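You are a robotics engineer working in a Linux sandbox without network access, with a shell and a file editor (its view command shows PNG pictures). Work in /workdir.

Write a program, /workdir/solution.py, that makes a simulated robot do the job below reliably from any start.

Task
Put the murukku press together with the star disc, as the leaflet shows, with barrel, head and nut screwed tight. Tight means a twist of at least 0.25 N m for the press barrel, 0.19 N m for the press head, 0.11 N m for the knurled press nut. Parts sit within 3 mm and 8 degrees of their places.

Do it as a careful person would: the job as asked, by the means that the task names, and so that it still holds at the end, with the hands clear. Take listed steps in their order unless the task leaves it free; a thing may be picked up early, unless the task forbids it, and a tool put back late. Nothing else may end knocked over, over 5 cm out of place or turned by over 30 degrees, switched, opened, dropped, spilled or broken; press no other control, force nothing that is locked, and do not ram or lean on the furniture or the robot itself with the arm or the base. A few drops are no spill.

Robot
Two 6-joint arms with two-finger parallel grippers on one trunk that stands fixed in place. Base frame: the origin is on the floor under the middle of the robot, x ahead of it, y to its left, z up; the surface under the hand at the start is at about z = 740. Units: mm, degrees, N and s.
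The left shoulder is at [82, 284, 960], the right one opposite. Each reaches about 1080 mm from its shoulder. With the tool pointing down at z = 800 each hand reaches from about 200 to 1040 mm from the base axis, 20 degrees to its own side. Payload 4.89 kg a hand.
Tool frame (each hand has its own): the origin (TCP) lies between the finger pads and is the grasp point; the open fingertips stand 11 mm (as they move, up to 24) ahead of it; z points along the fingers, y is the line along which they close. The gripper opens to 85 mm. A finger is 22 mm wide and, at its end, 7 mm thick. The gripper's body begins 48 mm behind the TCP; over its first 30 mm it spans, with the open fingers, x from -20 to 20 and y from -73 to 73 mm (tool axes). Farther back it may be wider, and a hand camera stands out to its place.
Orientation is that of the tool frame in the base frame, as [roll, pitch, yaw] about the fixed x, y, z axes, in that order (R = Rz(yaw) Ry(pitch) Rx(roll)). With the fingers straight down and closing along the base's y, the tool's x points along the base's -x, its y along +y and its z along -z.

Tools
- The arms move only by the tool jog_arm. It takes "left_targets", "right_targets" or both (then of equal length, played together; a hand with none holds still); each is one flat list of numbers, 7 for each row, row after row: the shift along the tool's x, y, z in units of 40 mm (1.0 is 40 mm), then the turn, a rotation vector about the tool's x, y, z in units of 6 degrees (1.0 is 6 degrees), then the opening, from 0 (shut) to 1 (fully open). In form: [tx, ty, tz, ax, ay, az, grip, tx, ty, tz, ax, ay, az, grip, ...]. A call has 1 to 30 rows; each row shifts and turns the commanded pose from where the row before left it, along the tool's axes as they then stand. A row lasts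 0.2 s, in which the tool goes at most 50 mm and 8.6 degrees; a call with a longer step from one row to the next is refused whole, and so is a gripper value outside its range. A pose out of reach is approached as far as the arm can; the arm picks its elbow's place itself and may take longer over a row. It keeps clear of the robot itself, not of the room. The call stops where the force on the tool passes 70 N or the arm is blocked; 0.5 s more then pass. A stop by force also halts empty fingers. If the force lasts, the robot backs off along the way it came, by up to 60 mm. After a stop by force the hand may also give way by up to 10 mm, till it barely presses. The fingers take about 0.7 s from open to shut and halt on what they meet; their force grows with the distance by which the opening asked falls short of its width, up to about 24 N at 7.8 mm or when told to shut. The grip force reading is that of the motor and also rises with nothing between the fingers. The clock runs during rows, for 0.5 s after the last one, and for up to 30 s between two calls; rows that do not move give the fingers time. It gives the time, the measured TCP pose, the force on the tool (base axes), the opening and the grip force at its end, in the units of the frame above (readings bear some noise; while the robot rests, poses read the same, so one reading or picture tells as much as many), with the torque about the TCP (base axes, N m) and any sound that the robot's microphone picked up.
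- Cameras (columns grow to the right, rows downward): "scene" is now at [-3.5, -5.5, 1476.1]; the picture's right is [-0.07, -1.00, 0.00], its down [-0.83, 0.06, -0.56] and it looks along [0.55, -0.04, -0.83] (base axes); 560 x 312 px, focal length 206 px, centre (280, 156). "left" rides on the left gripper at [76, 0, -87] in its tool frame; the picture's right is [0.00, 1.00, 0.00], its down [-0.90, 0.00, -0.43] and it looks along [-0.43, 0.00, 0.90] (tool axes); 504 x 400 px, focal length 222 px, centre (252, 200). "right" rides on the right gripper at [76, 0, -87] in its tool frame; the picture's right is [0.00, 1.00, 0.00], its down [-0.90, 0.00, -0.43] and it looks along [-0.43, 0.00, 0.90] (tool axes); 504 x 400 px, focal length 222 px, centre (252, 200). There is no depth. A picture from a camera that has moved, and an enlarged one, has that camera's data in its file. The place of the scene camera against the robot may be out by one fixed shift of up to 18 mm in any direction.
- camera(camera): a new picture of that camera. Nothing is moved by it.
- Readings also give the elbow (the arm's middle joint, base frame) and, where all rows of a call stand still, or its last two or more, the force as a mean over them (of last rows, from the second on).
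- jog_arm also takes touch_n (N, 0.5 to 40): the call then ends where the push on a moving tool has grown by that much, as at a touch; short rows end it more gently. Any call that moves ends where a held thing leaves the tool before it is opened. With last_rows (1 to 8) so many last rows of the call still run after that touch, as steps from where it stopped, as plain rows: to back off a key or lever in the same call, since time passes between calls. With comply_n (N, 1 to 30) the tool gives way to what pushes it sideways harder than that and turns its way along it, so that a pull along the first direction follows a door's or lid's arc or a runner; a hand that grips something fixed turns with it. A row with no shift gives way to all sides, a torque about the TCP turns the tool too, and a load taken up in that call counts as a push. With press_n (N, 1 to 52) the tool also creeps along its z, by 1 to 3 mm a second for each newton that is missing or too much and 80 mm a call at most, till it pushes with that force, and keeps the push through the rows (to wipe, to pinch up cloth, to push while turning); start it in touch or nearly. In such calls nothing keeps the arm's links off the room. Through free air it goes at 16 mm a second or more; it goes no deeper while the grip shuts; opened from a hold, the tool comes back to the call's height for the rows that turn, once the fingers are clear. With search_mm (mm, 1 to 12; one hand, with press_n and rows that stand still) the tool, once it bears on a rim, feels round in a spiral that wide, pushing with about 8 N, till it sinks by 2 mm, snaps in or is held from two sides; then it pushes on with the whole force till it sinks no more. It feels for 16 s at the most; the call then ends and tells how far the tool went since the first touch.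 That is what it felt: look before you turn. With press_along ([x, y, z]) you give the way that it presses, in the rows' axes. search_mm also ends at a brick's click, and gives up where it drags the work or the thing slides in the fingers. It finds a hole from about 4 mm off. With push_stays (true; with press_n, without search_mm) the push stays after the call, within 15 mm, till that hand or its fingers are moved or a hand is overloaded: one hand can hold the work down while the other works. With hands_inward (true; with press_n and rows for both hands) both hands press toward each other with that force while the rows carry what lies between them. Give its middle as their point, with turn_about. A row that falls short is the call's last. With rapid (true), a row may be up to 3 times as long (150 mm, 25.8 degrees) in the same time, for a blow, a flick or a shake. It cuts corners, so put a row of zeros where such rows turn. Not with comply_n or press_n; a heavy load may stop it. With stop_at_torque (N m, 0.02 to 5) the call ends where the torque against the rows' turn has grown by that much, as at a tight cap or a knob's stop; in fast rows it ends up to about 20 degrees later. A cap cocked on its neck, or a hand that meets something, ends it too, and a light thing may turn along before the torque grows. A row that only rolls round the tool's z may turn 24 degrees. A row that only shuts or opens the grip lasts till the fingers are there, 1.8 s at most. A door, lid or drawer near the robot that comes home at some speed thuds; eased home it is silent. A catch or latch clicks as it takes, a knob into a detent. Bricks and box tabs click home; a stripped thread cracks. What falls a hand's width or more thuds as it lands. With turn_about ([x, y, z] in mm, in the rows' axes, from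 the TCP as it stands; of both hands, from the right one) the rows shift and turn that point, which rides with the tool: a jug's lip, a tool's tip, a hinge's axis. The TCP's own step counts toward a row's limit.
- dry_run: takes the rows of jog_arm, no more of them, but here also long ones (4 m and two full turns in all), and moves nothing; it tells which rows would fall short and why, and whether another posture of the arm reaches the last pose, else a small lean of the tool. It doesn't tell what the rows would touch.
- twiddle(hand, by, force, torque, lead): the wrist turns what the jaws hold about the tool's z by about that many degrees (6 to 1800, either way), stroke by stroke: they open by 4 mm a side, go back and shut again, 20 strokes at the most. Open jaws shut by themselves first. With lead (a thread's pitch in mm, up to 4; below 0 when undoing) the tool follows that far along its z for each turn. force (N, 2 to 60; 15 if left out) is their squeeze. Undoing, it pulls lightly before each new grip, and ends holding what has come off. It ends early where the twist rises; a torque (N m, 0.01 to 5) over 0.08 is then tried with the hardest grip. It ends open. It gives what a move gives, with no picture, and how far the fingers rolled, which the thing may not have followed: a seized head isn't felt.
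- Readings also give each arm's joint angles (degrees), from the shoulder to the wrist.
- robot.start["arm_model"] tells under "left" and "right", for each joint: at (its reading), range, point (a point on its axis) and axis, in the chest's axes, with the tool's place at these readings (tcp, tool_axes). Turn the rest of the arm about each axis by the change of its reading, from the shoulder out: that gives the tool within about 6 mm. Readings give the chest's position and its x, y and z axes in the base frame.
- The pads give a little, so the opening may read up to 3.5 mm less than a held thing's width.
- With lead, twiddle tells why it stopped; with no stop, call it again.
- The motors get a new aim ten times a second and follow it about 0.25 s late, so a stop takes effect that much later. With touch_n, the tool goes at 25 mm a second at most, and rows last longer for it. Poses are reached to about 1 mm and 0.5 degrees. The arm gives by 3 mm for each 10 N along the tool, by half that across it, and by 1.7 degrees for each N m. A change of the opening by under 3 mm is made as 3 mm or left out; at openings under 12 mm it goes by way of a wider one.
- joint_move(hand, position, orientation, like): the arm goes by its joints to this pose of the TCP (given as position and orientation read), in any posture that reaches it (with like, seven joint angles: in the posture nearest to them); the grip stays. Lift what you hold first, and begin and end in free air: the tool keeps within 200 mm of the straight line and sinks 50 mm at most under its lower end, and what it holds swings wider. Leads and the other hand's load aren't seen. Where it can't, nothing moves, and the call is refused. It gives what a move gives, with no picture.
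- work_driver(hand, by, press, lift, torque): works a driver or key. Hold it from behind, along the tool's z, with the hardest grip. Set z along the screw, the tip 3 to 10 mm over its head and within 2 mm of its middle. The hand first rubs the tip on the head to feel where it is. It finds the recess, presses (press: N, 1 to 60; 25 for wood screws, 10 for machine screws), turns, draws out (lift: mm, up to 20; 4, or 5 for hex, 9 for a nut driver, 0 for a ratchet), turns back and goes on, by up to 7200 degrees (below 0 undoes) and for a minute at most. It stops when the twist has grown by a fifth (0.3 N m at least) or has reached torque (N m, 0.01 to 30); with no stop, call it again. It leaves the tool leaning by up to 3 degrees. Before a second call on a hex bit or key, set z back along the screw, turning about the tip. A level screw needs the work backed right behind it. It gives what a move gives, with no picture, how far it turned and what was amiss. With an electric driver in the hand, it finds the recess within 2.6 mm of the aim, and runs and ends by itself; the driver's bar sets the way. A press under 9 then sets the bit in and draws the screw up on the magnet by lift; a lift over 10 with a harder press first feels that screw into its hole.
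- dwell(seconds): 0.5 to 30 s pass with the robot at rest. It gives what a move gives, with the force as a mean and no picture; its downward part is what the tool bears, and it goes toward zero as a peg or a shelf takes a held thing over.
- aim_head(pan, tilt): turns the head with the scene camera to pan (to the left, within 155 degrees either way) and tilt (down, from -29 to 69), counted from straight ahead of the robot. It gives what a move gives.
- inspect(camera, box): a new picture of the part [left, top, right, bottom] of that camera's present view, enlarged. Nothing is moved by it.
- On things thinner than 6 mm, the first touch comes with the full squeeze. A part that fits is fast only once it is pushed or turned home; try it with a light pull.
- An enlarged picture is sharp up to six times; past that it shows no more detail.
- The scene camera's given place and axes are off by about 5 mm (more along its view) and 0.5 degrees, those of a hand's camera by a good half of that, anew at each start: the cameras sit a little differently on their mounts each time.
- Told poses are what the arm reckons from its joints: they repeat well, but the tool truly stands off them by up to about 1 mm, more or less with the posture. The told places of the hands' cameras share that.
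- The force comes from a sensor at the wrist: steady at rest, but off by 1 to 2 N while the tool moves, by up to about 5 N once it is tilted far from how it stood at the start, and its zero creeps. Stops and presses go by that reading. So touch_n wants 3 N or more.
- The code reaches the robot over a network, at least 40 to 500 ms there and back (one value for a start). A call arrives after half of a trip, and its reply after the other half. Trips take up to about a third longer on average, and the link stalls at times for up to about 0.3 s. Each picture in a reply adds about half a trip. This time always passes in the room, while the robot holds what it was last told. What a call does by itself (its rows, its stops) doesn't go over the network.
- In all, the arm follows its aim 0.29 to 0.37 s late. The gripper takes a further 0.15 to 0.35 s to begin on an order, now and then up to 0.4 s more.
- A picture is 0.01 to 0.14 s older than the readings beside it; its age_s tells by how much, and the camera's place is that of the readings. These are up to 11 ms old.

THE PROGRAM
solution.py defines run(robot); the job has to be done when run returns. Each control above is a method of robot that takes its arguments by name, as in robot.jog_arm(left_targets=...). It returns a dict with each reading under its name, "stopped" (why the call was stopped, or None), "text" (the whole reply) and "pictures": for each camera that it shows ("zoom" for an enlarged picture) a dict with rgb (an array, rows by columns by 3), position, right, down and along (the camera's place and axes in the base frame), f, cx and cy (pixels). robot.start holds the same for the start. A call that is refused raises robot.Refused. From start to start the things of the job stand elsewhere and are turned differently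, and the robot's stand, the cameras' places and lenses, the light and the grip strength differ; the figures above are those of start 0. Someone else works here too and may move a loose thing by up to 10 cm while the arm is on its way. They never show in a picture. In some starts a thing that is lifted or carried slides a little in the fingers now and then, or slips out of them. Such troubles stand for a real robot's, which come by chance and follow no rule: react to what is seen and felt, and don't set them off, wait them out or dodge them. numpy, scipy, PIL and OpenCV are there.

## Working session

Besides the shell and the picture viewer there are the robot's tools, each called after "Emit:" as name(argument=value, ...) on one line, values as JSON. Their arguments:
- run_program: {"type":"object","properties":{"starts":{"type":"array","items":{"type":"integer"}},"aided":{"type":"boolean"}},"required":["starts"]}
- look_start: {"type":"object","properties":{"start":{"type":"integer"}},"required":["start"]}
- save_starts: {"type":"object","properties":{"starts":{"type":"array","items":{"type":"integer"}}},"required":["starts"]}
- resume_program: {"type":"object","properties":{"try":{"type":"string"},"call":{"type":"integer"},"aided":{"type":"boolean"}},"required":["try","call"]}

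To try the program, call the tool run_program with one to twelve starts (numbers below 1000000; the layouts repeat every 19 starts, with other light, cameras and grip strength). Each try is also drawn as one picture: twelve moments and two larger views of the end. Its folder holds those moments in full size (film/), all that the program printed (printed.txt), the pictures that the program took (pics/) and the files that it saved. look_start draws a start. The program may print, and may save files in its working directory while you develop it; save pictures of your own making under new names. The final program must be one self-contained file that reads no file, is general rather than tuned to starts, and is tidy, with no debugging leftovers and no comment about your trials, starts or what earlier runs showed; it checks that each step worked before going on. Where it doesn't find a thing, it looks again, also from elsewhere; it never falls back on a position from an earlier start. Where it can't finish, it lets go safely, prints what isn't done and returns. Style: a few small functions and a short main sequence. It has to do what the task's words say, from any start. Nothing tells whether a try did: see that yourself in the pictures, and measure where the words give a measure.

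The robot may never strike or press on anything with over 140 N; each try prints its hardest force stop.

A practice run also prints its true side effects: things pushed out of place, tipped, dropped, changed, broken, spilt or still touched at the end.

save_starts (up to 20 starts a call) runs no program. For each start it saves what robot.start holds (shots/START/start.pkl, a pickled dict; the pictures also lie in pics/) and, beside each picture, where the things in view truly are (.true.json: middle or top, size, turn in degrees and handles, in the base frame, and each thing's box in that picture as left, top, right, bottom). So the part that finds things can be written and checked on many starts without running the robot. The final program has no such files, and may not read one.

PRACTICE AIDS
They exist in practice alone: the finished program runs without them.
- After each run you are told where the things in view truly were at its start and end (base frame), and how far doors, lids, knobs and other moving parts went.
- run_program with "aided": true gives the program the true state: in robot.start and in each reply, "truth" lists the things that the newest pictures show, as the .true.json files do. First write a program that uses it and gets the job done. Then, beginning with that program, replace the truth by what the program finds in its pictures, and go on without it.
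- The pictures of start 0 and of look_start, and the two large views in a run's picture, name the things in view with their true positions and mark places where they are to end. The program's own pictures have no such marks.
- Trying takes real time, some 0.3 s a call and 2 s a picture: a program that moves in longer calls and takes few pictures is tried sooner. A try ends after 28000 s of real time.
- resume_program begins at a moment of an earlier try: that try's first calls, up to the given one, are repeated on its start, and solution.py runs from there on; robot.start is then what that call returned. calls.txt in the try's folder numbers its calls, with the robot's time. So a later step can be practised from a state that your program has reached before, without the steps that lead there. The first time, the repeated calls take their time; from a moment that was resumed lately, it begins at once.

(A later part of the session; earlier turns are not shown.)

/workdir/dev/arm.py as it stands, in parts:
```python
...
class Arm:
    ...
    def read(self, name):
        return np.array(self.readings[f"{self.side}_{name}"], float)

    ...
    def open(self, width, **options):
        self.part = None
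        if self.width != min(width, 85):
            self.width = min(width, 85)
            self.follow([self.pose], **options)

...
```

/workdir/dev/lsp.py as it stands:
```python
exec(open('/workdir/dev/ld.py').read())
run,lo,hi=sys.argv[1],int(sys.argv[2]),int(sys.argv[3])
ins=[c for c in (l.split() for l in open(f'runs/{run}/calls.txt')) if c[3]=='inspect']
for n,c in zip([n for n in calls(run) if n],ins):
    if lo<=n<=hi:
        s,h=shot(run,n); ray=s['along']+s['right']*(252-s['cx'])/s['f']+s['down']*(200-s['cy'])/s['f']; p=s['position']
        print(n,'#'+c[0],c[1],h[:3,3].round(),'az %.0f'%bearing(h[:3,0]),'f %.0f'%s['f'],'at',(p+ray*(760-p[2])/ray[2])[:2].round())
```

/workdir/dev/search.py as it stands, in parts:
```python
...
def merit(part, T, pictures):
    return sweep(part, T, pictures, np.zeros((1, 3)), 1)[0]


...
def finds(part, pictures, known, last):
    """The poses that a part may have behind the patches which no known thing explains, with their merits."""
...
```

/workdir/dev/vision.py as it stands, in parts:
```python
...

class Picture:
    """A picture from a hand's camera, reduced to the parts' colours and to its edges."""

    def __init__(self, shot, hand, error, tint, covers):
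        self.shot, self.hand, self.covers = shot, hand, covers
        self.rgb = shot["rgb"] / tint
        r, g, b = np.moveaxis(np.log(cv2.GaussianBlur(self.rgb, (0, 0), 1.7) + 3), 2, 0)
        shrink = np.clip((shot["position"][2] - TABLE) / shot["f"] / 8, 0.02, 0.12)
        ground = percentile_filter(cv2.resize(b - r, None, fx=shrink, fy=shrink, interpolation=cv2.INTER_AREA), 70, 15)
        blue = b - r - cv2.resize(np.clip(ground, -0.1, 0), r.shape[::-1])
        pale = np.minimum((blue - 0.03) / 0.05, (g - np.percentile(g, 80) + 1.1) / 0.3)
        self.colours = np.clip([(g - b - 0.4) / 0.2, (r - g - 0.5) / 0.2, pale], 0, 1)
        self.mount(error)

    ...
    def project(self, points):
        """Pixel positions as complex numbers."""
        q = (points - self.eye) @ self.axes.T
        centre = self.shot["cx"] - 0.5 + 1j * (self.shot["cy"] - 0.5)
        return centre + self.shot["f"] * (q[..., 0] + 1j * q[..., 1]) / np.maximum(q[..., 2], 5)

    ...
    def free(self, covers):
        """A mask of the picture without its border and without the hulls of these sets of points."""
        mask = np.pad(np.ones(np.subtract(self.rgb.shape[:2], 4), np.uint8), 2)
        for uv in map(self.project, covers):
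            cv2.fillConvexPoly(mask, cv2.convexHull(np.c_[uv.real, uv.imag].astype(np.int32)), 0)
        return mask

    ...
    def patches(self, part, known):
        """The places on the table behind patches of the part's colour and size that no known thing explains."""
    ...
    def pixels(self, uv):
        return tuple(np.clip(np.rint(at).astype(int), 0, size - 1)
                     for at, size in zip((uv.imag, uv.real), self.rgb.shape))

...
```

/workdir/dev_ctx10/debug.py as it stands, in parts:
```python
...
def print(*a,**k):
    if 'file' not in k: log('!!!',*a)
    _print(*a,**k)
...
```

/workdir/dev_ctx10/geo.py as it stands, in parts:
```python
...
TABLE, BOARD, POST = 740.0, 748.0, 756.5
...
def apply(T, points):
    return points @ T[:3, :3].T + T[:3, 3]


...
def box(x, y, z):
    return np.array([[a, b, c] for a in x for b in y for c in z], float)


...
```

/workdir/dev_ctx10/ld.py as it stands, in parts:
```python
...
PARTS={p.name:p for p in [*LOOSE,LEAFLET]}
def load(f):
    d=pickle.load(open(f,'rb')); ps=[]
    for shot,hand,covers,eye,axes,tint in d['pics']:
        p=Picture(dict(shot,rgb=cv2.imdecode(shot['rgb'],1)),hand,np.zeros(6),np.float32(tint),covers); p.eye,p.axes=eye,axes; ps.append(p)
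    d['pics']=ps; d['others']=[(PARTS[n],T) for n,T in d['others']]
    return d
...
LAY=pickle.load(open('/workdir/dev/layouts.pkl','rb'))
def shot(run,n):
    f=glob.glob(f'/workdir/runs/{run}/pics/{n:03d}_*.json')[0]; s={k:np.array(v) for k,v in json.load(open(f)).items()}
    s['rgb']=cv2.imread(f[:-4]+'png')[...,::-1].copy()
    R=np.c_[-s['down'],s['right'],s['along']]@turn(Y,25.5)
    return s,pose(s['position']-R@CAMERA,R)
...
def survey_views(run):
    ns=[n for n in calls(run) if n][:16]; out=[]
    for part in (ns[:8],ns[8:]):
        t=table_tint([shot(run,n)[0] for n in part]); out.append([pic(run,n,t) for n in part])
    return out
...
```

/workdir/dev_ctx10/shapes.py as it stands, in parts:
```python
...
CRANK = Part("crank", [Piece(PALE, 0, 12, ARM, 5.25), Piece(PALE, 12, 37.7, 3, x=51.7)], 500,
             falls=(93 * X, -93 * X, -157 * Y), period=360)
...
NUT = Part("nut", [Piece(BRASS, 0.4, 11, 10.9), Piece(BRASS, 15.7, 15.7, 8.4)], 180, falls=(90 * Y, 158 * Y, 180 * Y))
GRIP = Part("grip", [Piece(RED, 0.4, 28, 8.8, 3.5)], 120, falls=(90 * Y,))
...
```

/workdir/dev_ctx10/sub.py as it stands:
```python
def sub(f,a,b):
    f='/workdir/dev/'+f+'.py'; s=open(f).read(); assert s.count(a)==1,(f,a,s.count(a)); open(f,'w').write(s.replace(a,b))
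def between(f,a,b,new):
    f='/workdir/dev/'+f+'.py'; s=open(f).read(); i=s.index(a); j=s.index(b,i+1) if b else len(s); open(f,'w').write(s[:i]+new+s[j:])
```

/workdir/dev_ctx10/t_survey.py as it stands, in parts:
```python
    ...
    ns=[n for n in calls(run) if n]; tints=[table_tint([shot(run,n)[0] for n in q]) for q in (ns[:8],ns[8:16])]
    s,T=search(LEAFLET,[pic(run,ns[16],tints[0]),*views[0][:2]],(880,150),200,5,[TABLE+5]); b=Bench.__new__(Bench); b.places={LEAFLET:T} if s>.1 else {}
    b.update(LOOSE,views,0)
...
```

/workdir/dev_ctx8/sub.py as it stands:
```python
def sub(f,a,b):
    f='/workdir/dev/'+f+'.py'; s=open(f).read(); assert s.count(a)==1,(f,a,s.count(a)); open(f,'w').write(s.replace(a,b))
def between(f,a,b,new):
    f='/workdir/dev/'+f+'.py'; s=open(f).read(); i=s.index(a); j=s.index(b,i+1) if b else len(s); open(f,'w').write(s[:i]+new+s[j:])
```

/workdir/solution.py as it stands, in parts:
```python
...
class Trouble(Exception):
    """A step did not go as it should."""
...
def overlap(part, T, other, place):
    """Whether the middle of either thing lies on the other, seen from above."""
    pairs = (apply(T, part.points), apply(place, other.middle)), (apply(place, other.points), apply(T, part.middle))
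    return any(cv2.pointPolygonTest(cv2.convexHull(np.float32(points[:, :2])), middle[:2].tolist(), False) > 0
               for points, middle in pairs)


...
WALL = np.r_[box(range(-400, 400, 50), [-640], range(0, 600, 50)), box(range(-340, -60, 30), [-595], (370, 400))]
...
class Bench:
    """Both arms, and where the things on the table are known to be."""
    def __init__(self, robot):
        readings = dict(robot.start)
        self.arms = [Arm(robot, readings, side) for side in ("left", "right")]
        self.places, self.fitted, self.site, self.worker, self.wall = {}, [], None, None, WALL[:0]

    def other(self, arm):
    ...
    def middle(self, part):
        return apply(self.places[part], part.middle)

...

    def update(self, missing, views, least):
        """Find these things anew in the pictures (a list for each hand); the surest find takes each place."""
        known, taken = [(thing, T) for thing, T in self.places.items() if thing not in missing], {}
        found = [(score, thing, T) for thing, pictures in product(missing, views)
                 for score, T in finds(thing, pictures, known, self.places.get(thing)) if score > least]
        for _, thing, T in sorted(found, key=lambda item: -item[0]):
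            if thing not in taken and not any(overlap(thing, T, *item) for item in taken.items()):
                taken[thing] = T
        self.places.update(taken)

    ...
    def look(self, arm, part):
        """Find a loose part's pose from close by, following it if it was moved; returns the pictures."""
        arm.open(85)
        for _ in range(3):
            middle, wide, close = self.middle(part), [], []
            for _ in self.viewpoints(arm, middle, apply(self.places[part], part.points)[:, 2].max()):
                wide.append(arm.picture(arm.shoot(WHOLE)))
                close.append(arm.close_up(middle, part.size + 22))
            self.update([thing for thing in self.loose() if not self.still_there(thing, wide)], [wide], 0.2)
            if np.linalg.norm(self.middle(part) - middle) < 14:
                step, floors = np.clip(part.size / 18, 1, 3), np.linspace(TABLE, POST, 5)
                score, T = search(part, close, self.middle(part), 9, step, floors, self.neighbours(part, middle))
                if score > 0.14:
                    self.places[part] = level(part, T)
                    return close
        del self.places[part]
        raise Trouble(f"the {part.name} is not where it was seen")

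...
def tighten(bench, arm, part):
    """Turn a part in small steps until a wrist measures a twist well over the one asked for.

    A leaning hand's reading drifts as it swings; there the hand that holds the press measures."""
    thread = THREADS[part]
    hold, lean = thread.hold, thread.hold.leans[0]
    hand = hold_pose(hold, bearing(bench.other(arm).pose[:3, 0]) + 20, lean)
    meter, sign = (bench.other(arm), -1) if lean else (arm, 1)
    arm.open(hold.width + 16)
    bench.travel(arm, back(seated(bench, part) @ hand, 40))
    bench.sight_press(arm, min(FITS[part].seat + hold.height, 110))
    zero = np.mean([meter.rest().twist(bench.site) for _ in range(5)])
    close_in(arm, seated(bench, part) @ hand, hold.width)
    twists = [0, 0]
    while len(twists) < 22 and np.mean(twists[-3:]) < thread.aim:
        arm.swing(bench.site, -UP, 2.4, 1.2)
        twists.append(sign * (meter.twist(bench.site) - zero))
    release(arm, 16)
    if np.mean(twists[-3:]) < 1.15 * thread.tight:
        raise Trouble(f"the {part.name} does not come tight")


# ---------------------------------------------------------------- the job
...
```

View /tmp/o.png

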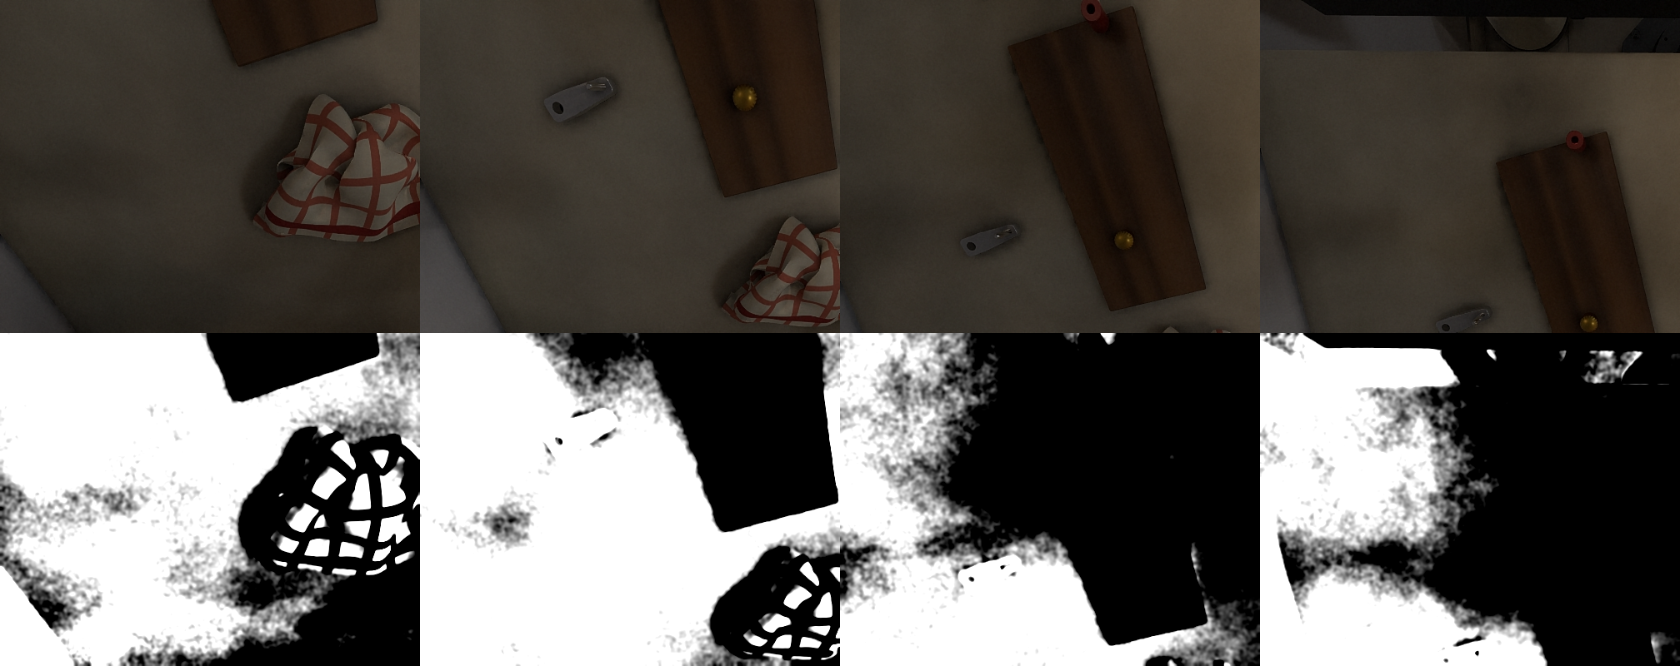

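```bash
cd /workdir && cat > /tmp/b.py <<'E'
exec(open('/workdir/dev/ld.py').read())
cv2.setNumThreads(1)
for d in sys.argv[1:]:
    run=os.path.basename(d); L=LAY[int(run.split('start')[1])%19]; views=survey_views(run); out=[]
    for side,ps in enumerate(views):
        B=[]; P={}
        for p in ps:
            r,g,b=np.moveaxis(np.log(cv2.GaussianBlur(p.rgb,(0,0),1.7)+3),2,0); blue=b-r; fr=p.free(p.covers)>0
            s=np.array(L['star disc']['centre']); pts=box(np.arange(-80,290,10)+s[0],np.arange(-300,150,10)+s[1] if side==0 else np.arange(-760,-300,10)+s[1],[740])
            i=p.pixels(p.project(pts)); v=cv2.blur(blue,(9,9))[i][fr[i]]; B.append(v[v>-.25])
            for name,dz in ([('press piston',8),('press barrel',10),('press washer',0)] if side==0 else [('press crank',-8)]):
                c=np.array(L.get(name,{'centre':s+[90,-50,0]})['centre'])+[0,0,dz]; i=p.pixels(p.project(c+box(range(-6,7,3),range(-6,7,3),[0])))
                if fr[i].all(): P.setdefault(name[6:8],[]).append(np.median(blue[i]))
        out.append('table %3.0f %3.0f %3.0f '%tuple(100*np.percentile(np.concatenate(B),[10,50,90]))+' '.join('%s %3.0f'%(k,100*np.median(v)) for k,v in P.items()))
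    print(run[9:],*out,sep=' | ',flush=True)
E
python /tmp/b.py runs/053_* runs/059_* > /tmp/1.txt & python /tmp/b.py runs/06[012]_* > /tmp/2.txt; wait; cat /tmp/1.txt /tmp/2.txt
```

```text
53 | table  -8  -4   9 pi  11 ba  17 wa   9 | table  -4  -0   4 cr  16
54 | table -13   0   7 ba  14 pi   8 wa   6 | table  -7  -2   3 cr  22
55 | table  -5  -3   8 pi   8 ba  14 wa   3 | table  -8  -2  -0 cr  20
57 | table -18  -1   3 ba  16 pi   9 wa   7 | table  -4  -2  -1 cr  20
59 | table  -8  -1   9 pi   9 wa   6 ba  14 | table  -4  -2  -0 cr  19
63 | table  -7  -2   7 pi   9 wa   6 ba  15 | table  -7  -2   0 cr  19
64 | table -17  -2   8 ba  14 pi   9 wa   6 | table  -3  -0   1 cr  21
65 | table -15  -1   4 ba  16 pi  11 wa  10 | table  -3  -2  -0 cr  19
56 | table -13  -5   2 pi   3 ba  17 wa  -0 | table  -6  -1   4 cr  23
58 | table -13  -4   7 pi   8 ba  13 wa   5 | table  -7  -3  -1 cr  16
60 | table  -8  -4   9 wa   5 ba  13 pi   6 | table  -4  -2   1 cr  20
61 | table  -9  -2   5 pi   8 ba  15 wa  10 | table  -5  -1   2 cr  20
62 | table  -9  -1   8 pi  11 wa   5 ba  16 | table -12  -6   1 cr  20
66 | table  -5  -2   8 ba  15 pi   8 wa  -3 | table  -4  -2  -0 cr  18
67 | table -19  -2   6 pi   9 ba  14 wa   4 | table  -3  -1   0 cr  21
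68 | table -14  -0   5 pi  11 ba  21 wa   2 | table  -3   2   5 cr  27
69 | table -10  -0   8 pi   9 wa -15 ba  16 | table  -4  -1   1 cr  23
70 | table -10  -2   7 ba  13 pi   8 wa  -3 | table  -4  -3  -0 cr  19
71 | table  -6  -3   4 pi   8 wa   4 ba  11 | table  -3  -1   0 cr  19
72 | table -10  -2   8 pi   8 ba  13 wa  -1 | table  -2  -1   1 cr  21
73 | table -13  -2   8 ba  14 pi   9 wa  -0 | table  -3  -1   0 cr  21
74 | table -13  -1  10 pi   9 ba  16 wa   6 | table  -3  -1   0 cr  21
75 | table  -5  -2   5 pi   8 ba  17 wa  -5 | table  -3  -1   0 cr  21
76 | table -16  -0   3 ba  16 pi  11 wa   7 | table  -3  -1   0 cr  20
77 | table  -7  -3  10 pi   8 ba  14 wa -16 | table  -3  -1   1 cr  21
78 | table  -8  -0  10 pi  12 wa   8 ba  15 | table  -2  -0   1 cr  21
79 | table  -8  -0   9 ba  12 pi   8 wa   0 | table  -3  -1   1 cr  19
80 | table  -7  -2   6 pi  10 ba  13 wa   8 | table  -6  -1   1 cr  18
81 | table -14  -0   5 pi   1 wa  10 ba  16 | table  -4  -1   2 cr  15
82 | table -11  -5   2 pi   6 wa   1 ba   7 | table  -6   4  11 cr  29
83 | table -11  -2   9 ba  15 pi   8 wa   3 | table  -3  -1   1 cr  21
84 | table -17  -1   3 ba  16 pi  10 wa   7 | table  -1   0   2 cr  21
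85 | table  -5  -1   9 ba  15 pi   9 wa  -9 | table  -3  -1   1 cr  21
86 | table -11  -3   6 pi   8 ba  11 wa   4 | table  -5  -1   3 cr  21
87 | table  -9  -3   4 pi   8 ba  15 wa   8 | table  -2  -0   2 cr  20
```

```bash
cd /workdir && python - <<'E'
exec(open('dev/sub.py').read())
sub('vision','''class Picture:
''','''def table_blue(blue, shot):
    """The table's own blueness round each pixel: less in warm light, and more in the shade.

    The white leaflet would pass for shade, so that is allowed for only well to its right."""
    shrink = np.clip((shot["position"][2] - TABLE) / shot["f"] / 8, 0.02, 0.12)
    small = cv2.resize(blue, None, fx=shrink, fy=shrink, interpolation=cv2.INTER_AREA)
    most = np.clip(percentile_filter(small, 50, 21), 0, 0.15) if shot["position"][1] < -180 else 0
    return cv2.resize(np.clip(percentile_filter(small, 70, 15), -0.1, most), blue.shape[::-1])


class Picture:
''')
between('vision','''        shrink = np.clip((shot["position"][2] - TABLE) / shot["f"] / 8, 0.02, 0.12)
        ground''','        pale = np.minimum','''        blue = b - r - table_blue(b - r, shot)
''')
E
./build.sh; sed -n '/^def table_blue/,/def mount/p' dev/vision.py; cat > /tmp/b.py <<'E'
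exec(open('/workdir/dev/ld.py').read())
run='062_start82'
views=survey_views(run); ims=[]
for p in views[1][0::2]:
    print(p.patches(CRANK,[]).round().tolist())
    m=cv2.cvtColor((p.colours[2]*255).astype(np.uint8),cv2.COLOR_GRAY2BGR)
    ims.append(cv2.resize(m,(315,250)))
cv2.imwrite('/tmp/o.png',np.hstack(ims))
E
python /tmp/b.py; python dev/t_survey.py runs/062_start82
```

```text
1351 ../solution.py
def table_blue(blue, shot):
    """The table's own blueness round each pixel: less in warm light, and more in the shade.

    The white leaflet would pass for shade, so that is allowed for only well to its right."""
    shrink = np.clip((shot["position"][2] - TABLE) / shot["f"] / 8, 0.02, 0.12)
    small = cv2.resize(blue, None, fx=shrink, fy=shrink, interpolation=cv2.INTER_AREA)
    most = np.clip(percentile_filter(small, 50, 21), 0, 0.15) if shot["position"][1] < -180 else 0
    return cv2.resize(np.clip(percentile_filter(small, 70, 15), -0.1, most), blue.shape[::-1])


class Picture:
    """A picture from a hand's camera, reduced to the parts' colours and to its edges."""

    def __init__(self, shot, hand, error, tint, covers):
        self.shot, self.hand, self.covers = shot, hand, covers
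        self.rgb = shot["rgb"] / tint
        r, g, b = np.moveaxis(np.log(cv2.GaussianBlur(self.rgb, (0, 0), 1.7) + 3), 2, 0)
        blue = b - r - table_blue(b - r, shot)
        pale = np.minimum((blue - 0.03) / 0.05, (g - np.percentile(g, 80) + 1.1) / 0.3)
        self.colours = np.clip([(g - b - 0.4) / 0.2, (r - g - 0.5) / 0.2, pale], 0, 1)
        self.mount(error)

    def mount(self, error):
[[590.0, -246.0, 760.0], [666.0, -227.0, 760.0], [672.0, -161.0, 760.0], [677.0, -192.0, 760.0], [702.0, -255.0, 760.0], [715.0, -156.0, 760.0], [737.0, -242.0, 760.0]]
[[470.0, -199.0, 760.0], [498.0, -439.0, 760.0], [595.0, -225.0, 760.0], [677.0, -222.0, 760.0], [691.0, -185.0, 760.0], [715.0, -247.0, 760.0]]
[[495.0, -349.0, 760.0], [498.0, -440.0, 760.0], [590.0, -248.0, 760.0]]
[[189.0, -499.0, 760.0], [487.0, -363.0, 760.0], [494.0, -439.0, 760.0]]
062 82 -0.28 -0.38 le 0.43 -21 ri 60/0   st 42/0   he 30/0     ba 40/11  pi 81/8   cr 51/11  nu 33/0   gr 41/10  wa 60/8   67s
```

View /tmp/o.png

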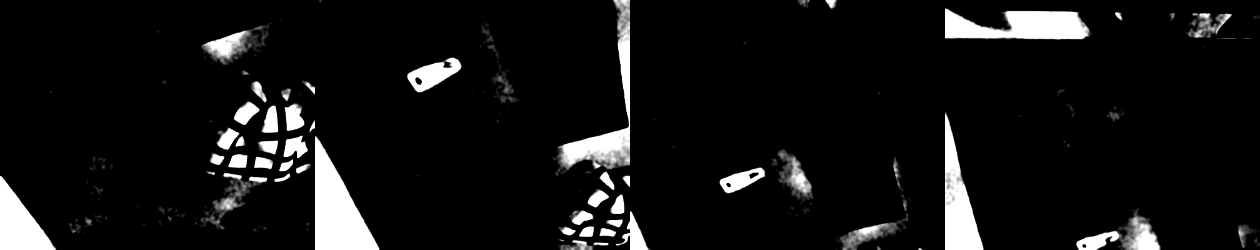

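```bash
cd /workdir; cat > /tmp/c.py <<'E'
exec(open('/workdir/dev/ld.py').read())
cv2.setNumThreads(1)
new=table_blue; old=lambda blue,shot:new(blue,dict(shot,position=np.array(shot['position'])*[1,0,1]))
R={}
for f in sorted(glob.glob('runs/0[45]*/dbg/*_look_*.pkl')+glob.glob('runs/0[45]*/dbg/*_find_press*.pkl')):
    d=pickle.load(open(f,'rb'))
    if d['T'] is None or d['part'] not in PARTS or min(p[0]['position'][1] for p in d['pics'])>-180: continue
    m=[]
    for table_blue in old,new:
        d=load(f); m.append(merit(PARTS[d['part']],d['T'],d['pics']))
    R.setdefault(d['part'],[]).append(m)
for k,v in R.items():
    v=np.array(v); print(k,len(v),'min old %.2f new %.2f'%tuple(v.min(0)),'change %.2f..%.2f'%(np.diff(v).min(),np.diff(v).max()))
E
(python dev/t_survey.py runs/053_* runs/059_* runs/061_start7[78] > /tmp/1.txt 2>&1 & (python /tmp/c.py; python dev/t_survey.py runs/060_* runs/061_start79 runs/061_start80 runs/062_start8[13-7]) > /tmp/2.txt 2>&1; wait; cat /tmp/1.txt /tmp/2.txt > /tmp/3.txt); head -8 /tmp/2.txt | grep "min old"; grep -c " le " /tmp/3.txt; grep '[!?]\|MISSING\|Error' /tmp/3.txt
```

```text
Still running in the background as job /tmp/bash_jobs.1000/cac545f834a2 (pid 8610).
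```

```bash
cat /tmp/bash_jobs.1000/cac545f834a2/std{out,err}; awk '/ le /{for(i=1;i<=NF;i++) if($i=="le"||$i=="ba"||$i=="pi"||$i=="cr"||$i=="he"||$i=="nu"||$i=="wa"){split($(i+1),a,"/"); if(!($i in m)||a[1]+0<m[$i]) m[$i]=a[1]+0}} END{for(k in m) printf "%s min %s; ",k,m[k]; print ""}' /tmp/3.txt
```

```text
crank 53 min old 0.45 new 0.45 change -0.00..0.02
nut 49 min old 0.29 new 0.29 change 0.00..0.01
grip 67 min old 0.00 new 0.00 change 0.00..0.00
ring 3 min old 0.61 new 0.61 change 0.00..0.00
barrel 26 min old 0.34 new 0.34 change -0.00..0.00
head 2 min old 0.35 new 0.35 change 0.00..0.00
34
053 65 -0.16 -0.14 le 0.58 -21 ri 65/0   st 54/0   he 47/0     ba 39/16  pi 83/11  cr 54/17  nu 48/0   gr  0/0 ! wa 65/0   57s
060 70 -0.22 -0.35 le 0.49 -17 ri 61/0   st 43/0   he 46/12    ba 35/21  pi 66/11  cr 53/13  nu  0/0 ! gr 56/12  wa 46/0   59s
060 71 -0.30 -0.22 le 0.37 -24 ri 59/0   st 44/0   he 38/0     ba 17/13? pi 74/9   cr 57/16  nu 56/0   gr 56/0   wa 47/0   91s
062 84 -0.26 -0.20 le 0.60 -21 ri 62/0   st 41/0   he 44/0     ba 38/14  pi 78/9   cr 49/17  nu 42/0   gr  0/0 ! wa 61/0   52s
ba min 17; le min 0.25; cr min 28; nu min 0; wa min 34; pi min 29; he min 16; 
```

```bash
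cd /workdir && cat > /tmp/b.py <<'E'
exec(open('/workdir/dev/ld.py').read())
for run,part,name in ('060_start70',NUT,'knurled press nut'),('062_start84',GRIP,'crank grip'),('053_start65',GRIP,'crank grip'):
    v=survey_views(run); print(run,'table says',LAY[int(run[9:])%19][name]['centre'],[(round(float(s),2),apply(T,part.middle).round().tolist()) for s,T in finds(part,v[1],[],None)])
E
python /tmp/b.py; grep "he 1[0-9]/\|he 2[0-4]/\|le 0.[23]" /tmp/3.txt
```

```text
059 60 -0.24 -0.24 le 0.51 -24 ri 62/0   st 41/0   he 21/0     ba 47/14  pi 63/7   cr 39/12  nu 41/0   gr 66/0   wa 60/0   49s
060 71 -0.30 -0.22 le 0.37 -24 ri 59/0   st 44/0   he 38/0     ba 17/13? pi 74/9   cr 57/16  nu 56/0   gr 56/0   wa 47/0   91s
061 79 -0.30 -0.25 le 0.50 -24 ri 58/0   st 41/0   he 16/11    ba 45/15  pi 65/11  cr 29/16  nu 52/0   gr 51/0   wa 60/0   54s
062 81 -0.30 -0.26 le 0.25 -19 ri 62/0   st 51/0   he 22/0     ba 48/16  pi 69/12  cr 58/14  nu 51/0   gr 55/0   wa 64/0   67sTraceback (most recent call last):
  File "/tmp/b.py", line 3, in <module>
    v=survey_views(run); print(run,'table says',LAY[int(run[9:])%19][name]['centre'],[(round(float(s),2),apply(T,part.middle).round().tolist()) for s,T in finds(part,v[1],[],None)])
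                                                ~~~~~~~~~~~~~~~~~~~~^^^^^^
KeyError: 'knurled press nut'
```

```bash
cd /workdir && sed -i "s/\[name\]\['centre'\]/.get(name,{}).get('centre')/" /tmp/b.py; python /tmp/b.py; python dev/lsp.py 060_start71 1 8;  python dev/lsp.py 061_start79 8 13
```

```text
060_start70 table says None [(0.08, [783.0, 42.0, 758.0]), (0.09, [939.0, 71.0, 749.0]), (0.3, [429.0, -358.0, 757.0]), (0.08, [782.0, 41.0, 759.0]), (0.08, [391.0, 153.0, 759.0]), (0.06, [457.0, 186.0, 760.0])]
062_start84 table says None [(0.57, [419.0, -318.0, 765.0])]
053_start65 table says None [(0.62, [419.0, -316.0, 763.0])]
2 #2 1.7 [ 670.  216. 1020.] az -180 f 370 at [683.  68.]
3 #3 2.0 [ 671.  216. 1020.] az -180 f 370 at [682. 363.]
5 #5 3.9 [ 579.  166. 1021.] az -180 f 370 at [561.  19.]
6 #6 4.1 [ 579.  166. 1021.] az -180 f 370 at [561. 315.]
9 #8 6.3 [ 481.  216. 1021.] az 180 f 370 at [416.  63.]
10 #9 6.7 [ 481.  216. 1021.] az 180 f 370 at [416. 366.]
12 #11 8.6 [ 400.  166. 1021.] az 180 f 370 at [313.  12.]
13 #12 9.0 [ 400.  166. 1021.] az 180 f 370 at [313. 320.]
```

```bash
cd /workdir && python - <<'E'
exec(open('dev/sub.py').read())
sub('bench','''        self.places, self.fitted, self.site, self.worker, self.wall = {}, [], None, None, WALL[:0]
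''','''        self.places, self.fitted, self.refuted = {}, [], []
        self.site, self.worker, self.wall = None, None, WALL[:0]
''')
sub('bench','''        found = [(score, thing, T) for thing, pictures in product(missing, views)
''','''        found = [(score * self.trust(thing, T), thing, T) for thing, pictures in product(missing, views)
''')
sub('bench','''    def update(self, missing, views, least):
''','''    def trust(self, part, T):
        """A find counts for less each time that a close look has shown no such part there."""
        return 0.6 ** sum(overlap(part, T, part, place) for thing, place in self.refuted if thing is part)

    def update(self, missing, views, least):
''')
sub('bench','''        del self.places[part]
        raise Trouble(f"the {part.name} is not where it was seen")''','''        self.refuted.append((part, self.places.pop(part)))
        raise Trouble(f"the {part.name} is not where it was seen")''')
sub('steps','''        raise Trouble(f"the {part.name} does not come tight")
''','''        raise Trouble(f"the {part.name} does not come tight")
    print(f"The {part.name} is tightened to {np.mean(twists[-3:]):.2f} N m.")
''')
sub('t_survey','b=Bench.__new__(Bench);','b=Bench.__new__(Bench); b.refuted=[];')
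E
./build.sh; awk 'length>120' solution.py | wc -l; cat > /tmp/b.py <<'E'
exec(open('/workdir/dev/ld.py').read())
v=survey_views('060_start71'); b=Bench.__new__(Bench); b.places={}; b.refuted=[]
F=list(finds(CRANK,v[1],[],None)); finds=lambda *a:F
for k in range(4):
    b.update([CRANK],[v[1]],0); print(b.middle(CRANK)); b.refuted.append((CRANK,b.places.pop(CRANK)))
E
python /tmp/b.py & timeout 400 python dev/fake.py "[6,13]" 2>&1 | cut -c1-120; wait; cp solution.py solution_063.py
```

```text
1357 ../solution.py
0
[ 656.6 -264.4  774.4]
[ 656.6 -264.4  774.4]
[ 656.6 -264.4  774.4]
[ 239.4 -125.7  766.3]
6 The barrel is tightened to 0.50 N m. 4 sill 16 t=984 calls=557 pics=196 cpu=47 riH- gap3 az-111 lean62 q7 68; cr- gap2
13 The barrel is tightened to 0.50 N m. 4 sill 54 t=977 calls=556 pics=196 cpu=43 riH- gap3 az-102 lean62 q7 92
```

Emit:
run_program(starts=[82,88,89,90,91,92,93,94])

```text
start 82: the program ran to its end; ended at 818 s after 603 calls; force stops 0; side effects: press head is still touched; picture: runs/063_start82/film.png
truly, at the start (base frame, mm): press ring middle [463.0, -30.0, 749.0], turned -88.0 degrees; star disc middle [358.0, 232.0, 758.0], turned 92.0 degrees; press piston middle [519.0, 162.0, 763.0], turned -67.0 degrees; press crank middle [499.0, -443.0, 759.0], turned 110.0 degrees; crank grip middle [287.0, -292.0, 762.0], turned 13.0 degrees; press barrel middle [541.0, 261.0, 772.0], turned -95.0 degrees; press head middle [441.0, 251.0, 765.0], turned -110.0 degrees; knurled press nut middle [497.0, -281.0, 757.0], turned 83.0 degrees; towel middle [698.0, -214.0, 763.0], its own corners [[757.0, -232.0, 741.0], [728.0, -309.0, 741.0], [728.0, -298.0, 750.0], [732.0, -98.0, 741.0]], 23% lying open; murukku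 press leaflet middle [745.0, 170.0, 873.0], turned -87.0 degrees; press crank board middle [435.0, -284.0, 744.0], turned -75.0 degrees; press disc board middle [443.0, 236.0, 748.0], turned -88.0 degrees; ribbon disc middle [355.0, 322.0, 758.0], turned 92.0 degrees
truly, at the end (base frame, mm): press ring middle [487.0, -19.0, 749.0], turned -79.0 degrees; press piston middle [486.0, -19.0, 761.0], turned -64.0 degrees; press crank middle [499.0, -443.0, 759.0], turned 110.0 degrees; crank grip middle [287.0, -292.0, 762.0], turned 13.0 degrees; press barrel middle [487.0, -19.0, 791.0], turned 31.0 degrees; press head middle [467.0, 47.0, 786.0], turned -147.0 degrees; knurled press nut middle [497.0, -281.0, 757.0], turned 83.0 degrees; press crank board middle [435.0, -284.0, 744.0], turned -75.0 degrees; sieve disc middle [362.0, 142.0, 758.0], turned 92.0 degrees; press disc board middle [443.0, 236.0, 748.0], turned -88.0 degrees; towel middle [698.0, -214.0, 763.0], its own corners [[757.0, -232.0, 741.0], [728.0, -309.0, 741.0], [728.0, -298.0, 750.0], [732.0, -98.0, 741.0]], 23% lying open; murukku press leaflet middle [745.0, 170.0, 873.0], turned -87.0 degrees; ribbon disc middle [355.0, 322.0, 758.0], turned 92.0 degrees
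The barrel is tightened to 0.38 N m.
fit_part (head): the head slipped out of the fingers
fit_part (head): the left hand met something on its way in
fit_part (head): the left hand has no clear way
fit_part (head): the left hand has no clear way
fit_part (head): the left hand has no clear way
fit_part (head): the left hand has no clear way
fit_part (head): the left hand has no clear way
withdraw (ring): the left hand has no clear way
withdraw (ring): the left hand has no clear way
withdraw (ring): the left hand has no clear way
withdraw (ring): the left hand has no clear way
withdraw (ring): the left hand has no clear way
withdraw (ring): the left hand has no clear way
withdraw (ring): the left hand has no clear way
Not done: fit_part (head), screw (head), fit_part (crank), fit_part (washer), fit_part (nut), screw (nut), fit_part (grip)

start 88: the program ran to its end; ended at 1088 s after 772 calls; force stops 0; side effects: none; picture: runs/063_start88/film.png
truly, at the start (base frame, mm): press ring middle [453.0, -60.0, 749.0], turned 29.0 degrees; star disc middle [386.0, 242.0, 758.0], turned 94.0 degrees; press piston middle [621.0, 124.0, 763.0], turned -18.0 degrees; press crank middle [327.0, -341.0, 767.0], turned 173.0 degrees; press washer middle [479.0, 198.0, 757.0], turned 94.0 degrees; crank grip middle [636.0, -318.0, 754.0], turned -178.0 degrees; press barrel middle [543.0, 253.0, 772.0], turned -70.0 degrees; press head middle [465.0, 333.0, 793.0], turned 94.0 degrees; knurled press nut middle [426.0, -321.0, 757.0], turned 127.0 degrees; murukku press leaflet middle [783.0, 205.0, 873.0], turned -92.0 degrees; press disc board middle [470.0, 248.0, 748.0], turned -86.0 degrees; towel middle [748.0, -214.0, 763.0], its own corners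 [[807.0, -232.0, 741.0], [778.0, -309.0, 741.0], [778.0, -298.0, 750.0], [782.0, -98.0, 741.0]], 23% lying open; press crank board middle [468.0, -291.0, 744.0], turned -91.0 degrees; ribbon disc middle [379.0, 332.0, 758.0], turned 94.0 degrees; sieve disc middle [392.0, 152.0, 758.0], turned 94.0 degrees
truly, at the end (base frame, mm): press ring middle [525.0, -13.0, 749.0], turned -27.0 degrees; star disc middle [524.0, -13.0, 745.0], turned 33.0 degrees; press piston middle [525.0, -13.0, 761.0], turned 130.0 degrees; press crank middle [514.0, -34.0, 909.0], turned -118.0 degrees; press washer middle [525.0, -12.0, 903.0], turned -151.0 degrees; crank grip middle [500.0, -58.0, 916.0], turned -180.0 degrees; press barrel middle [525.0, -13.0, 791.0], turned 71.0 degrees; press head middle [525.0, -13.0, 869.0], turned -110.0 degrees; knurled press nut middle [525.0, -13.0, 913.0], turned 12.0 degrees; press crank board middle [468.0, -291.0, 744.0], turned -91.0 degrees; press disc board middle [470.0, 248.0, 748.0], turned -86.0 degrees; ribbon disc middle [379.0, 332.0, 758.0], turned 94.0 degrees; sieve disc middle [392.0, 152.0, 758.0], turned 94.0 degrees; towel middle [748.0, -214.0, 763.0], its own corners [[807.0, -232.0, 741.0], [778.0, -309.0, 741.0], [778.0, -298.0, 750.0], [782.0, -98.0, 741.0]], 23% lying open; murukku press leaflet middle [783.0, 205.0, 873.0], turned -92.0 degrees
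The barrel is tightened to 0.39 N m.
fit_part (head): the head slipped out of the fingers
The head is tightened to 0.33 N m.
The nut is tightened to 0.17 N m.
Done.

start 89: the program ran to its end; ended at 1296 s after 961 calls; force stops 0; side effects: none; picture: runs/063_start89/film.png
truly, at the start (base frame, mm): press ring middle [604.0, -110.0, 749.0], turned -99.0 degrees; star disc middle [445.0, 185.0, 758.0], turned 90.0 degrees; press piston middle [660.0, 292.0, 763.0], turned -9.0 degrees; press crank middle [533.0, -350.0, 767.0], turned -120.0 degrees; press washer middle [535.0, 135.0, 757.0], turned 90.0 degrees; crank grip middle [649.0, -410.0, 762.0], turned -148.0 degrees; press barrel middle [669.0, 172.0, 772.0], turned 174.0 degrees; press head middle [351.0, 154.0, 761.0], turned -176.0 degrees; knurled press nut middle [432.0, -360.0, 757.0], turned 164.0 degrees; press disc board middle [530.0, 185.0, 748.0], turned -90.0 degrees; murukku press leaflet middle [834.0, 129.0, 873.0], turned -86.0 degrees; ribbon disc middle [445.0, 275.0, 758.0], turned 90.0 degrees; press crank board middle [510.0, -364.0, 744.0], turned -92.0 degrees; sieve disc middle [445.0, 95.0, 758.0], turned 90.0 degrees; towel middle [798.0, -264.0, 763.0], its own corners [[857.0, -282.0, 741.0], [828.0, -359.0, 741.0], [828.0, -348.0, 750.0], [832.0, -148.0, 741.0]], 23% lying open
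truly, at the end (base frame, mm): press ring middle [575.0, -62.0, 749.0], turned 55.0 degrees; star disc middle [575.0, -62.0, 745.0], turned -115.0 degrees; press piston middle [574.0, -61.0, 761.0], turned 156.0 degrees; press crank middle [562.0, -81.0, 909.0], turned -126.0 degrees; press washer middle [576.0, -62.0, 903.0], turned -20.0 degrees; crank grip middle [545.0, -103.0, 916.0], turned -145.0 degrees; press barrel middle [575.0, -62.0, 791.0], turned -177.0 degrees; press head middle [575.0, -62.0, 869.0], turned -116.0 degrees; knurled press nut middle [575.0, -62.0, 914.0], turned 54.0 degrees; ribbon disc middle [445.0, 275.0, 758.0], turned 90.0 degrees; press crank board middle [510.0, -364.0, 744.0], turned -92.0 degrees; press disc board middle [530.0, 185.0, 748.0], turned -90.0 degrees; sieve disc middle [445.0, 95.0, 758.0], turned 90.0 degrees; towel middle [798.0, -264.0, 763.0], its own corners [[857.0, -282.0, 741.0], [828.0, -359.0, 741.0], [828.0, -348.0, 750.0], [832.0, -148.0, 741.0]], 23% lying open; murukku press leaflet middle [834.0, 129.0, 873.0], turned -86.0 degrees
The barrel is tightened to 0.37 N m.
The head is tightened to 0.33 N m.
screw (nut): the nut does not come tight
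The nut is tightened to 0.19 N m.
Done.

start 90: the program ran to its end; ended at 1337 s after 906 calls; force stops 0; side effects: none; picture: runs/063_start90/film.png
truly, at the start (base frame, mm): press ring middle [628.0, -52.0, 749.0], turned 51.0 degrees; star disc middle [595.0, 285.0, 758.0], turned 90.0 degrees; press piston middle [731.0, 159.0, 763.0], turned 123.0 degrees; press crank middle [661.0, -266.0, 767.0], turned 116.0 degrees; press washer middle [685.0, 235.0, 757.0], turned 90.0 degrees; crank grip middle [763.0, -275.0, 762.0], turned 89.0 degrees; press barrel middle [801.0, 329.0, 772.0], turned 151.0 degrees; press head middle [661.0, 339.0, 765.0], turned 104.0 degrees; knurled press nut middle [502.0, -297.0, 749.0], turned -111.0 degrees; ribbon disc middle [595.0, 375.0, 758.0], turned 90.0 degrees; press disc board middle [680.0, 285.0, 748.0], turned -90.0 degrees; sieve disc middle [595.0, 195.0, 758.0], turned 90.0 degrees; press crank board middle [702.0, -247.0, 744.0], turned -105.0 degrees
truly, at the end (base frame, mm): press ring middle [725.0, 36.0, 749.0], turned -61.0 degrees; star disc middle [724.0, 36.0, 745.0], turned -27.0 degrees; press piston middle [725.0, 36.0, 761.0], turned -164.0 degrees; press crank middle [730.0, 14.0, 909.0], turned -78.0 degrees; press washer middle [725.0, 37.0, 903.0], turned -97.0 degrees; crank grip middle [735.0, -14.0, 916.0], turned 89.0 degrees; press barrel middle [725.0, 36.0, 791.0], turned -15.0 degrees; press head middle [725.0, 36.0, 869.0], turned -133.0 degrees; ribbon disc middle [595.0, 375.0, 758.0], turned 90.0 degrees; sieve disc middle [595.0, 195.0, 758.0], turned 90.0 degrees; press disc board middle [680.0, 285.0, 748.0], turned -90.0 degrees; press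 crank board middle [702.0, -247.0, 744.0], turned -105.0 degrees
set_ring (ring): the ring is not where it was put
The barrel is tightened to 0.49 N m.
The head is tightened to 0.34 N m.
The nut is tightened to 0.15 N m.
Done.

start 91: the program ran to its end; ended at 1431 s after 820 calls; force stops 0; side effects: none; picture: runs/063_start91/film.png
truly, at the start (base frame, mm): press ring middle [658.0, -21.0, 749.0], turned 148.0 degrees; star disc middle [538.0, 237.0, 758.0], turned 91.0 degrees; press piston middle [682.0, 131.0, 763.0], turned 161.0 degrees; press crank middle [594.0, -311.0, 767.0], turned -23.0 degrees; press washer middle [629.0, 189.0, 757.0], turned 91.0 degrees; crank grip middle [487.0, -322.0, 762.0], turned 148.0 degrees; press barrel middle [702.0, 236.0, 772.0], turned -87.0 degrees; press head middle [682.0, 318.0, 765.0], turned -54.0 degrees; knurled press nut middle [688.0, -282.0, 757.0], turned 51.0 degrees; ribbon disc middle [536.0, 327.0, 758.0], turned 91.0 degrees; press disc board middle [623.0, 239.0, 748.0], turned -89.0 degrees; sieve disc middle [540.0, 147.0, 758.0], turned 91.0 degrees; press crank board middle [597.0, -323.0, 744.0], turned -101.0 degrees; towel middle [898.0, -214.0, 763.0], its own corners [[957.0, -231.0, 741.0], [928.0, -308.0, 741.0], [928.0, -297.0, 750.0], [932.0, -97.0, 741.0]], 23% lying open; murukku press leaflet middle [934.0, 205.0, 873.0], turned -78.0 degrees
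truly, at the end (base frame, mm): press ring middle [668.0, -11.0, 749.0], turned 158.0 degrees; star disc middle [669.0, -11.0, 745.0], turned 98.0 degrees; press piston middle [668.0, -12.0, 761.0], turned 7.0 degrees; press crank middle [671.0, -34.0, 909.0], turned -83.0 degrees; press washer middle [668.0, -10.0, 903.0], turned -103.0 degrees; crank grip middle [674.0, -62.0, 916.0], turned 146.0 degrees; press barrel middle [668.0, -11.0, 791.0], turned -85.0 degrees; press head middle [668.0, -11.0, 869.0], turned 24.0 degrees; knurled press nut middle [668.0, -11.0, 914.0], turned -78.0 degrees; ribbon disc middle [536.0, 327.0, 758.0], turned 91.0 degrees; press crank board middle [597.0, -323.0, 744.0], turned -101.0 degrees; press disc board middle [623.0, 239.0, 748.0], turned -89.0 degrees; sieve disc middle [540.0, 147.0, 758.0], turned 91.0 degrees; towel middle [898.0, -214.0, 763.0], its own corners [[957.0, -231.0, 741.0], [928.0, -308.0, 741.0], [928.0, -297.0, 750.0], [932.0, -97.0, 741.0]], 23% lying open
fit_part (barrel): the barrel slipped out of the fingers
The barrel is tightened to 0.48 N m.
The head is tightened to 0.35 N m.
The nut is tightened to 0.16 N m.
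Done.

start 92: the program ran to its end; ended at 1330 s after 918 calls; force stops 0; side effects: none; picture: runs/063_start92/film.png
truly, at the start (base frame, mm): press ring middle [418.0, 50.0, 749.0], turned -80.0 degrees; star disc middle [345.0, 285.0, 758.0], turned 90.0 degrees; press piston middle [457.0, 139.0, 762.0], turned 167.0 degrees; press crank middle [492.0, -379.0, 764.0], turned 69.0 degrees; press washer middle [435.0, 235.0, 757.0], turned 90.0 degrees; crank grip middle [326.0, -315.0, 762.0], turned 149.0 degrees; press barrel middle [574.0, 282.0, 772.0], turned 84.0 degrees; press head middle [516.0, 361.0, 765.0], turned 24.0 degrees; knurled press nut middle [553.0, -252.0, 757.0], turned -3.0 degrees; towel middle [698.0, -164.0, 763.0], its own corners [[757.0, -182.0, 741.0], [728.0, -259.0, 741.0], [728.0, -248.0, 750.0], [732.0, -48.0, 741.0]], 23% lying open; murukku press leaflet middle [747.0, 214.0, 873.0], turned -90.0 degrees; press disc board middle [430.0, 285.0, 748.0], turned -90.0 degrees; ribbon disc middle [345.0, 375.0, 758.0], turned 90.0 degrees; press crank board middle [430.0, -289.0, 744.0], turned -98.0 degrees; sieve disc middle [345.0, 195.0, 758.0], turned 90.0 degrees
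truly, at the end (base frame, mm): press ring middle [474.0, 34.0, 749.0], turned 14.0 degrees; press crank middle [469.0, 11.0, 909.0], turned -103.0 degrees; press washer middle [474.0, 34.0, 903.0], turned -120.0 degrees; crank grip middle [463.0, -16.0, 916.0], turned 148.0 degrees; press barrel middle [474.0, 34.0, 791.0], turned -127.0 degrees; press head middle [474.0, 34.0, 869.0], turned 86.0 degrees; knurled press nut middle [474.0, 34.0, 913.0], turned -110.0 degrees; press crank board middle [430.0, -289.0, 744.0], turned -98.0 degrees; press disc board middle [430.0, 285.0, 748.0], turned -90.0 degrees; ribbon disc middle [345.0, 375.0, 758.0], turned 90.0 degrees; sieve disc middle [345.0, 195.0, 758.0], turned 90.0 degrees; towel middle [698.0, -164.0, 763.0], its own corners [[757.0, -182.0, 741.0], [728.0, -259.0, 741.0], [728.0, -248.0, 750.0], [732.0, -48.0, 741.0]], 23% lying open; murukku press leaflet middle [747.0, 214.0, 873.0], turned -90.0 degrees
set_ring (ring): the ring is not where it was put
The barrel is tightened to 0.44 N m.
The head is tightened to 0.36 N m.
The nut is tightened to 0.15 N m.
Done.

start 93: the program ran to its end; ended at 1287 s after 845 calls; force stops 0; side effects: none; picture: runs/063_start93/film.png
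truly, at the start (base frame, mm): press ring middle [580.0, -106.0, 749.0], turned 43.0 degrees; star disc middle [445.0, 235.0, 758.0], turned 90.0 degrees; press piston middle [678.0, 166.0, 763.0], turned 142.0 degrees; press crank middle [366.0, -432.0, 759.0], turned 5.0 degrees; press washer middle [535.0, 185.0, 757.0], turned 90.0 degrees; crank grip middle [454.0, -427.0, 754.0], turned 2.0 degrees; press barrel middle [601.0, 250.0, 772.0], turned 40.0 degrees; press head middle [588.0, 349.0, 765.0], turned 24.0 degrees; knurled press nut middle [567.0, -297.0, 757.0], turned 142.0 degrees; press disc board middle [530.0, 235.0, 748.0], turned -90.0 degrees; ribbon disc middle [445.0, 325.0, 758.0], turned 90.0 degrees; sieve disc middle [445.0, 145.0, 758.0], turned 90.0 degrees; towel middle [798.0, -214.0, 763.0], its own corners [[857.0, -232.0, 741.0], [828.0, -309.0, 741.0], [828.0, -298.0, 750.0], [832.0, -98.0, 741.0]], 23% lying open; murukku press leaflet middle [841.0, 197.0, 873.0], turned -89.0 degrees; press crank board middle [519.0, -282.0, 744.0], turned -94.0 degrees
truly, at the end (base frame, mm): press ring middle [579.0, -17.0, 749.0], turned 134.0 degrees; star disc middle [578.0, -16.0, 745.0], turned -179.0 degrees; press piston middle [578.0, -17.0, 761.0], turned 74.0 degrees; press crank middle [582.0, -40.0, 909.0], turned -83.0 degrees; press washer middle [579.0, -17.0, 903.0], turned 131.0 degrees; crank grip middle [585.0, -69.0, 916.0], turned 2.0 degrees; press barrel middle [579.0, -17.0, 791.0], turned 70.0 degrees; press head middle [579.0, -17.0, 869.0], turned 69.0 degrees; ribbon disc middle [445.0, 325.0, 758.0], turned 90.0 degrees; press crank board middle [519.0, -282.0, 744.0], turned -94.0 degrees; press disc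 board middle [530.0, 235.0, 748.0], turned -90.0 degrees; sieve disc middle [445.0, 145.0, 758.0], turned 90.0 degrees; towel middle [798.0, -214.0, 763.0], its own corners [[857.0, -232.0, 741.0], [828.0, -309.0, 741.0], [828.0, -298.0, 750.0], [832.0, -98.0, 741.0]], 23% lying open; murukku press leaflet middle [841.0, 197.0, 873.0], turned -89.0 degrees
The barrel is tightened to 0.36 N m.
The head is tightened to 0.40 N m.
The nut is tightened to 0.15 N m.
Done.

start 94: the program ran to its end; ended at 1087 s after 750 calls; force stops 0; side effects: none; picture: runs/063_start94/film.png
truly, at the start (base frame, mm): press ring middle [418.0, -41.0, 749.0], turned 106.0 degrees; star disc middle [345.0, 285.0, 758.0], turned 90.0 degrees; press piston middle [459.0, 135.0, 760.0], turned 74.0 degrees; press crank middle [433.0, -314.0, 767.0], turned -39.0 degrees; crank grip middle [565.0, -281.0, 762.0], turned -127.0 degrees; press barrel middle [452.0, 293.0, 772.0], turned -24.0 degrees; press head middle [496.0, 371.0, 765.0], turned -71.0 degrees; knurled press nut middle [524.0, -273.0, 757.0], turned 141.0 degrees; murukku press leaflet middle [756.0, 207.0, 873.0], turned -91.0 degrees; towel middle [698.0, -164.0, 763.0], its own corners [[757.0, -181.0, 741.0], [728.0, -258.0, 741.0], [728.0, -248.0, 750.0], [732.0, -47.0, 741.0]], 23% lying open; press crank board middle [454.0, -329.0, 744.0], turned -93.0 degrees; press disc board middle [430.0, 285.0, 748.0], turned -90.0 degrees
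truly, at the end (base frame, mm): press ring middle [481.0, 39.0, 749.0], turned 73.0 degrees; press crank middle [480.0, 16.0, 909.0], turned -93.0 degrees; crank grip middle [478.0, -12.0, 916.0], turned -127.0 degrees; press barrel middle [481.0, 39.0, 791.0], turned -49.0 degrees; press head middle [481.0, 39.0, 869.0], turned -31.0 degrees; knurled press nut middle [481.0, 39.0, 914.0], turned 16.0 degrees; press crank board middle [454.0, -329.0, 744.0], turned -93.0 degrees; press disc board middle [430.0, 285.0, 748.0], turned -90.0 degrees; ribbon disc middle [345.0, 375.0, 758.0], turned 90.0 degrees; sieve disc middle [345.0, 195.0, 758.0], turned 90.0 degrees; towel middle [698.0, -164.0, 763.0], its own corners [[757.0, -181.0, 741.0], [728.0, -258.0, 741.0], [728.0, -248.0, 750.0], [732.0, -47.0, 741.0]], 23% lying open; murukku press leaflet middle [756.0, 207.0, 873.0], turned -91.0 degrees
The barrel is tightened to 0.38 N m.
The head is tightened to 0.33 N m.
The nut is tightened to 0.17 N m.
Done.
```

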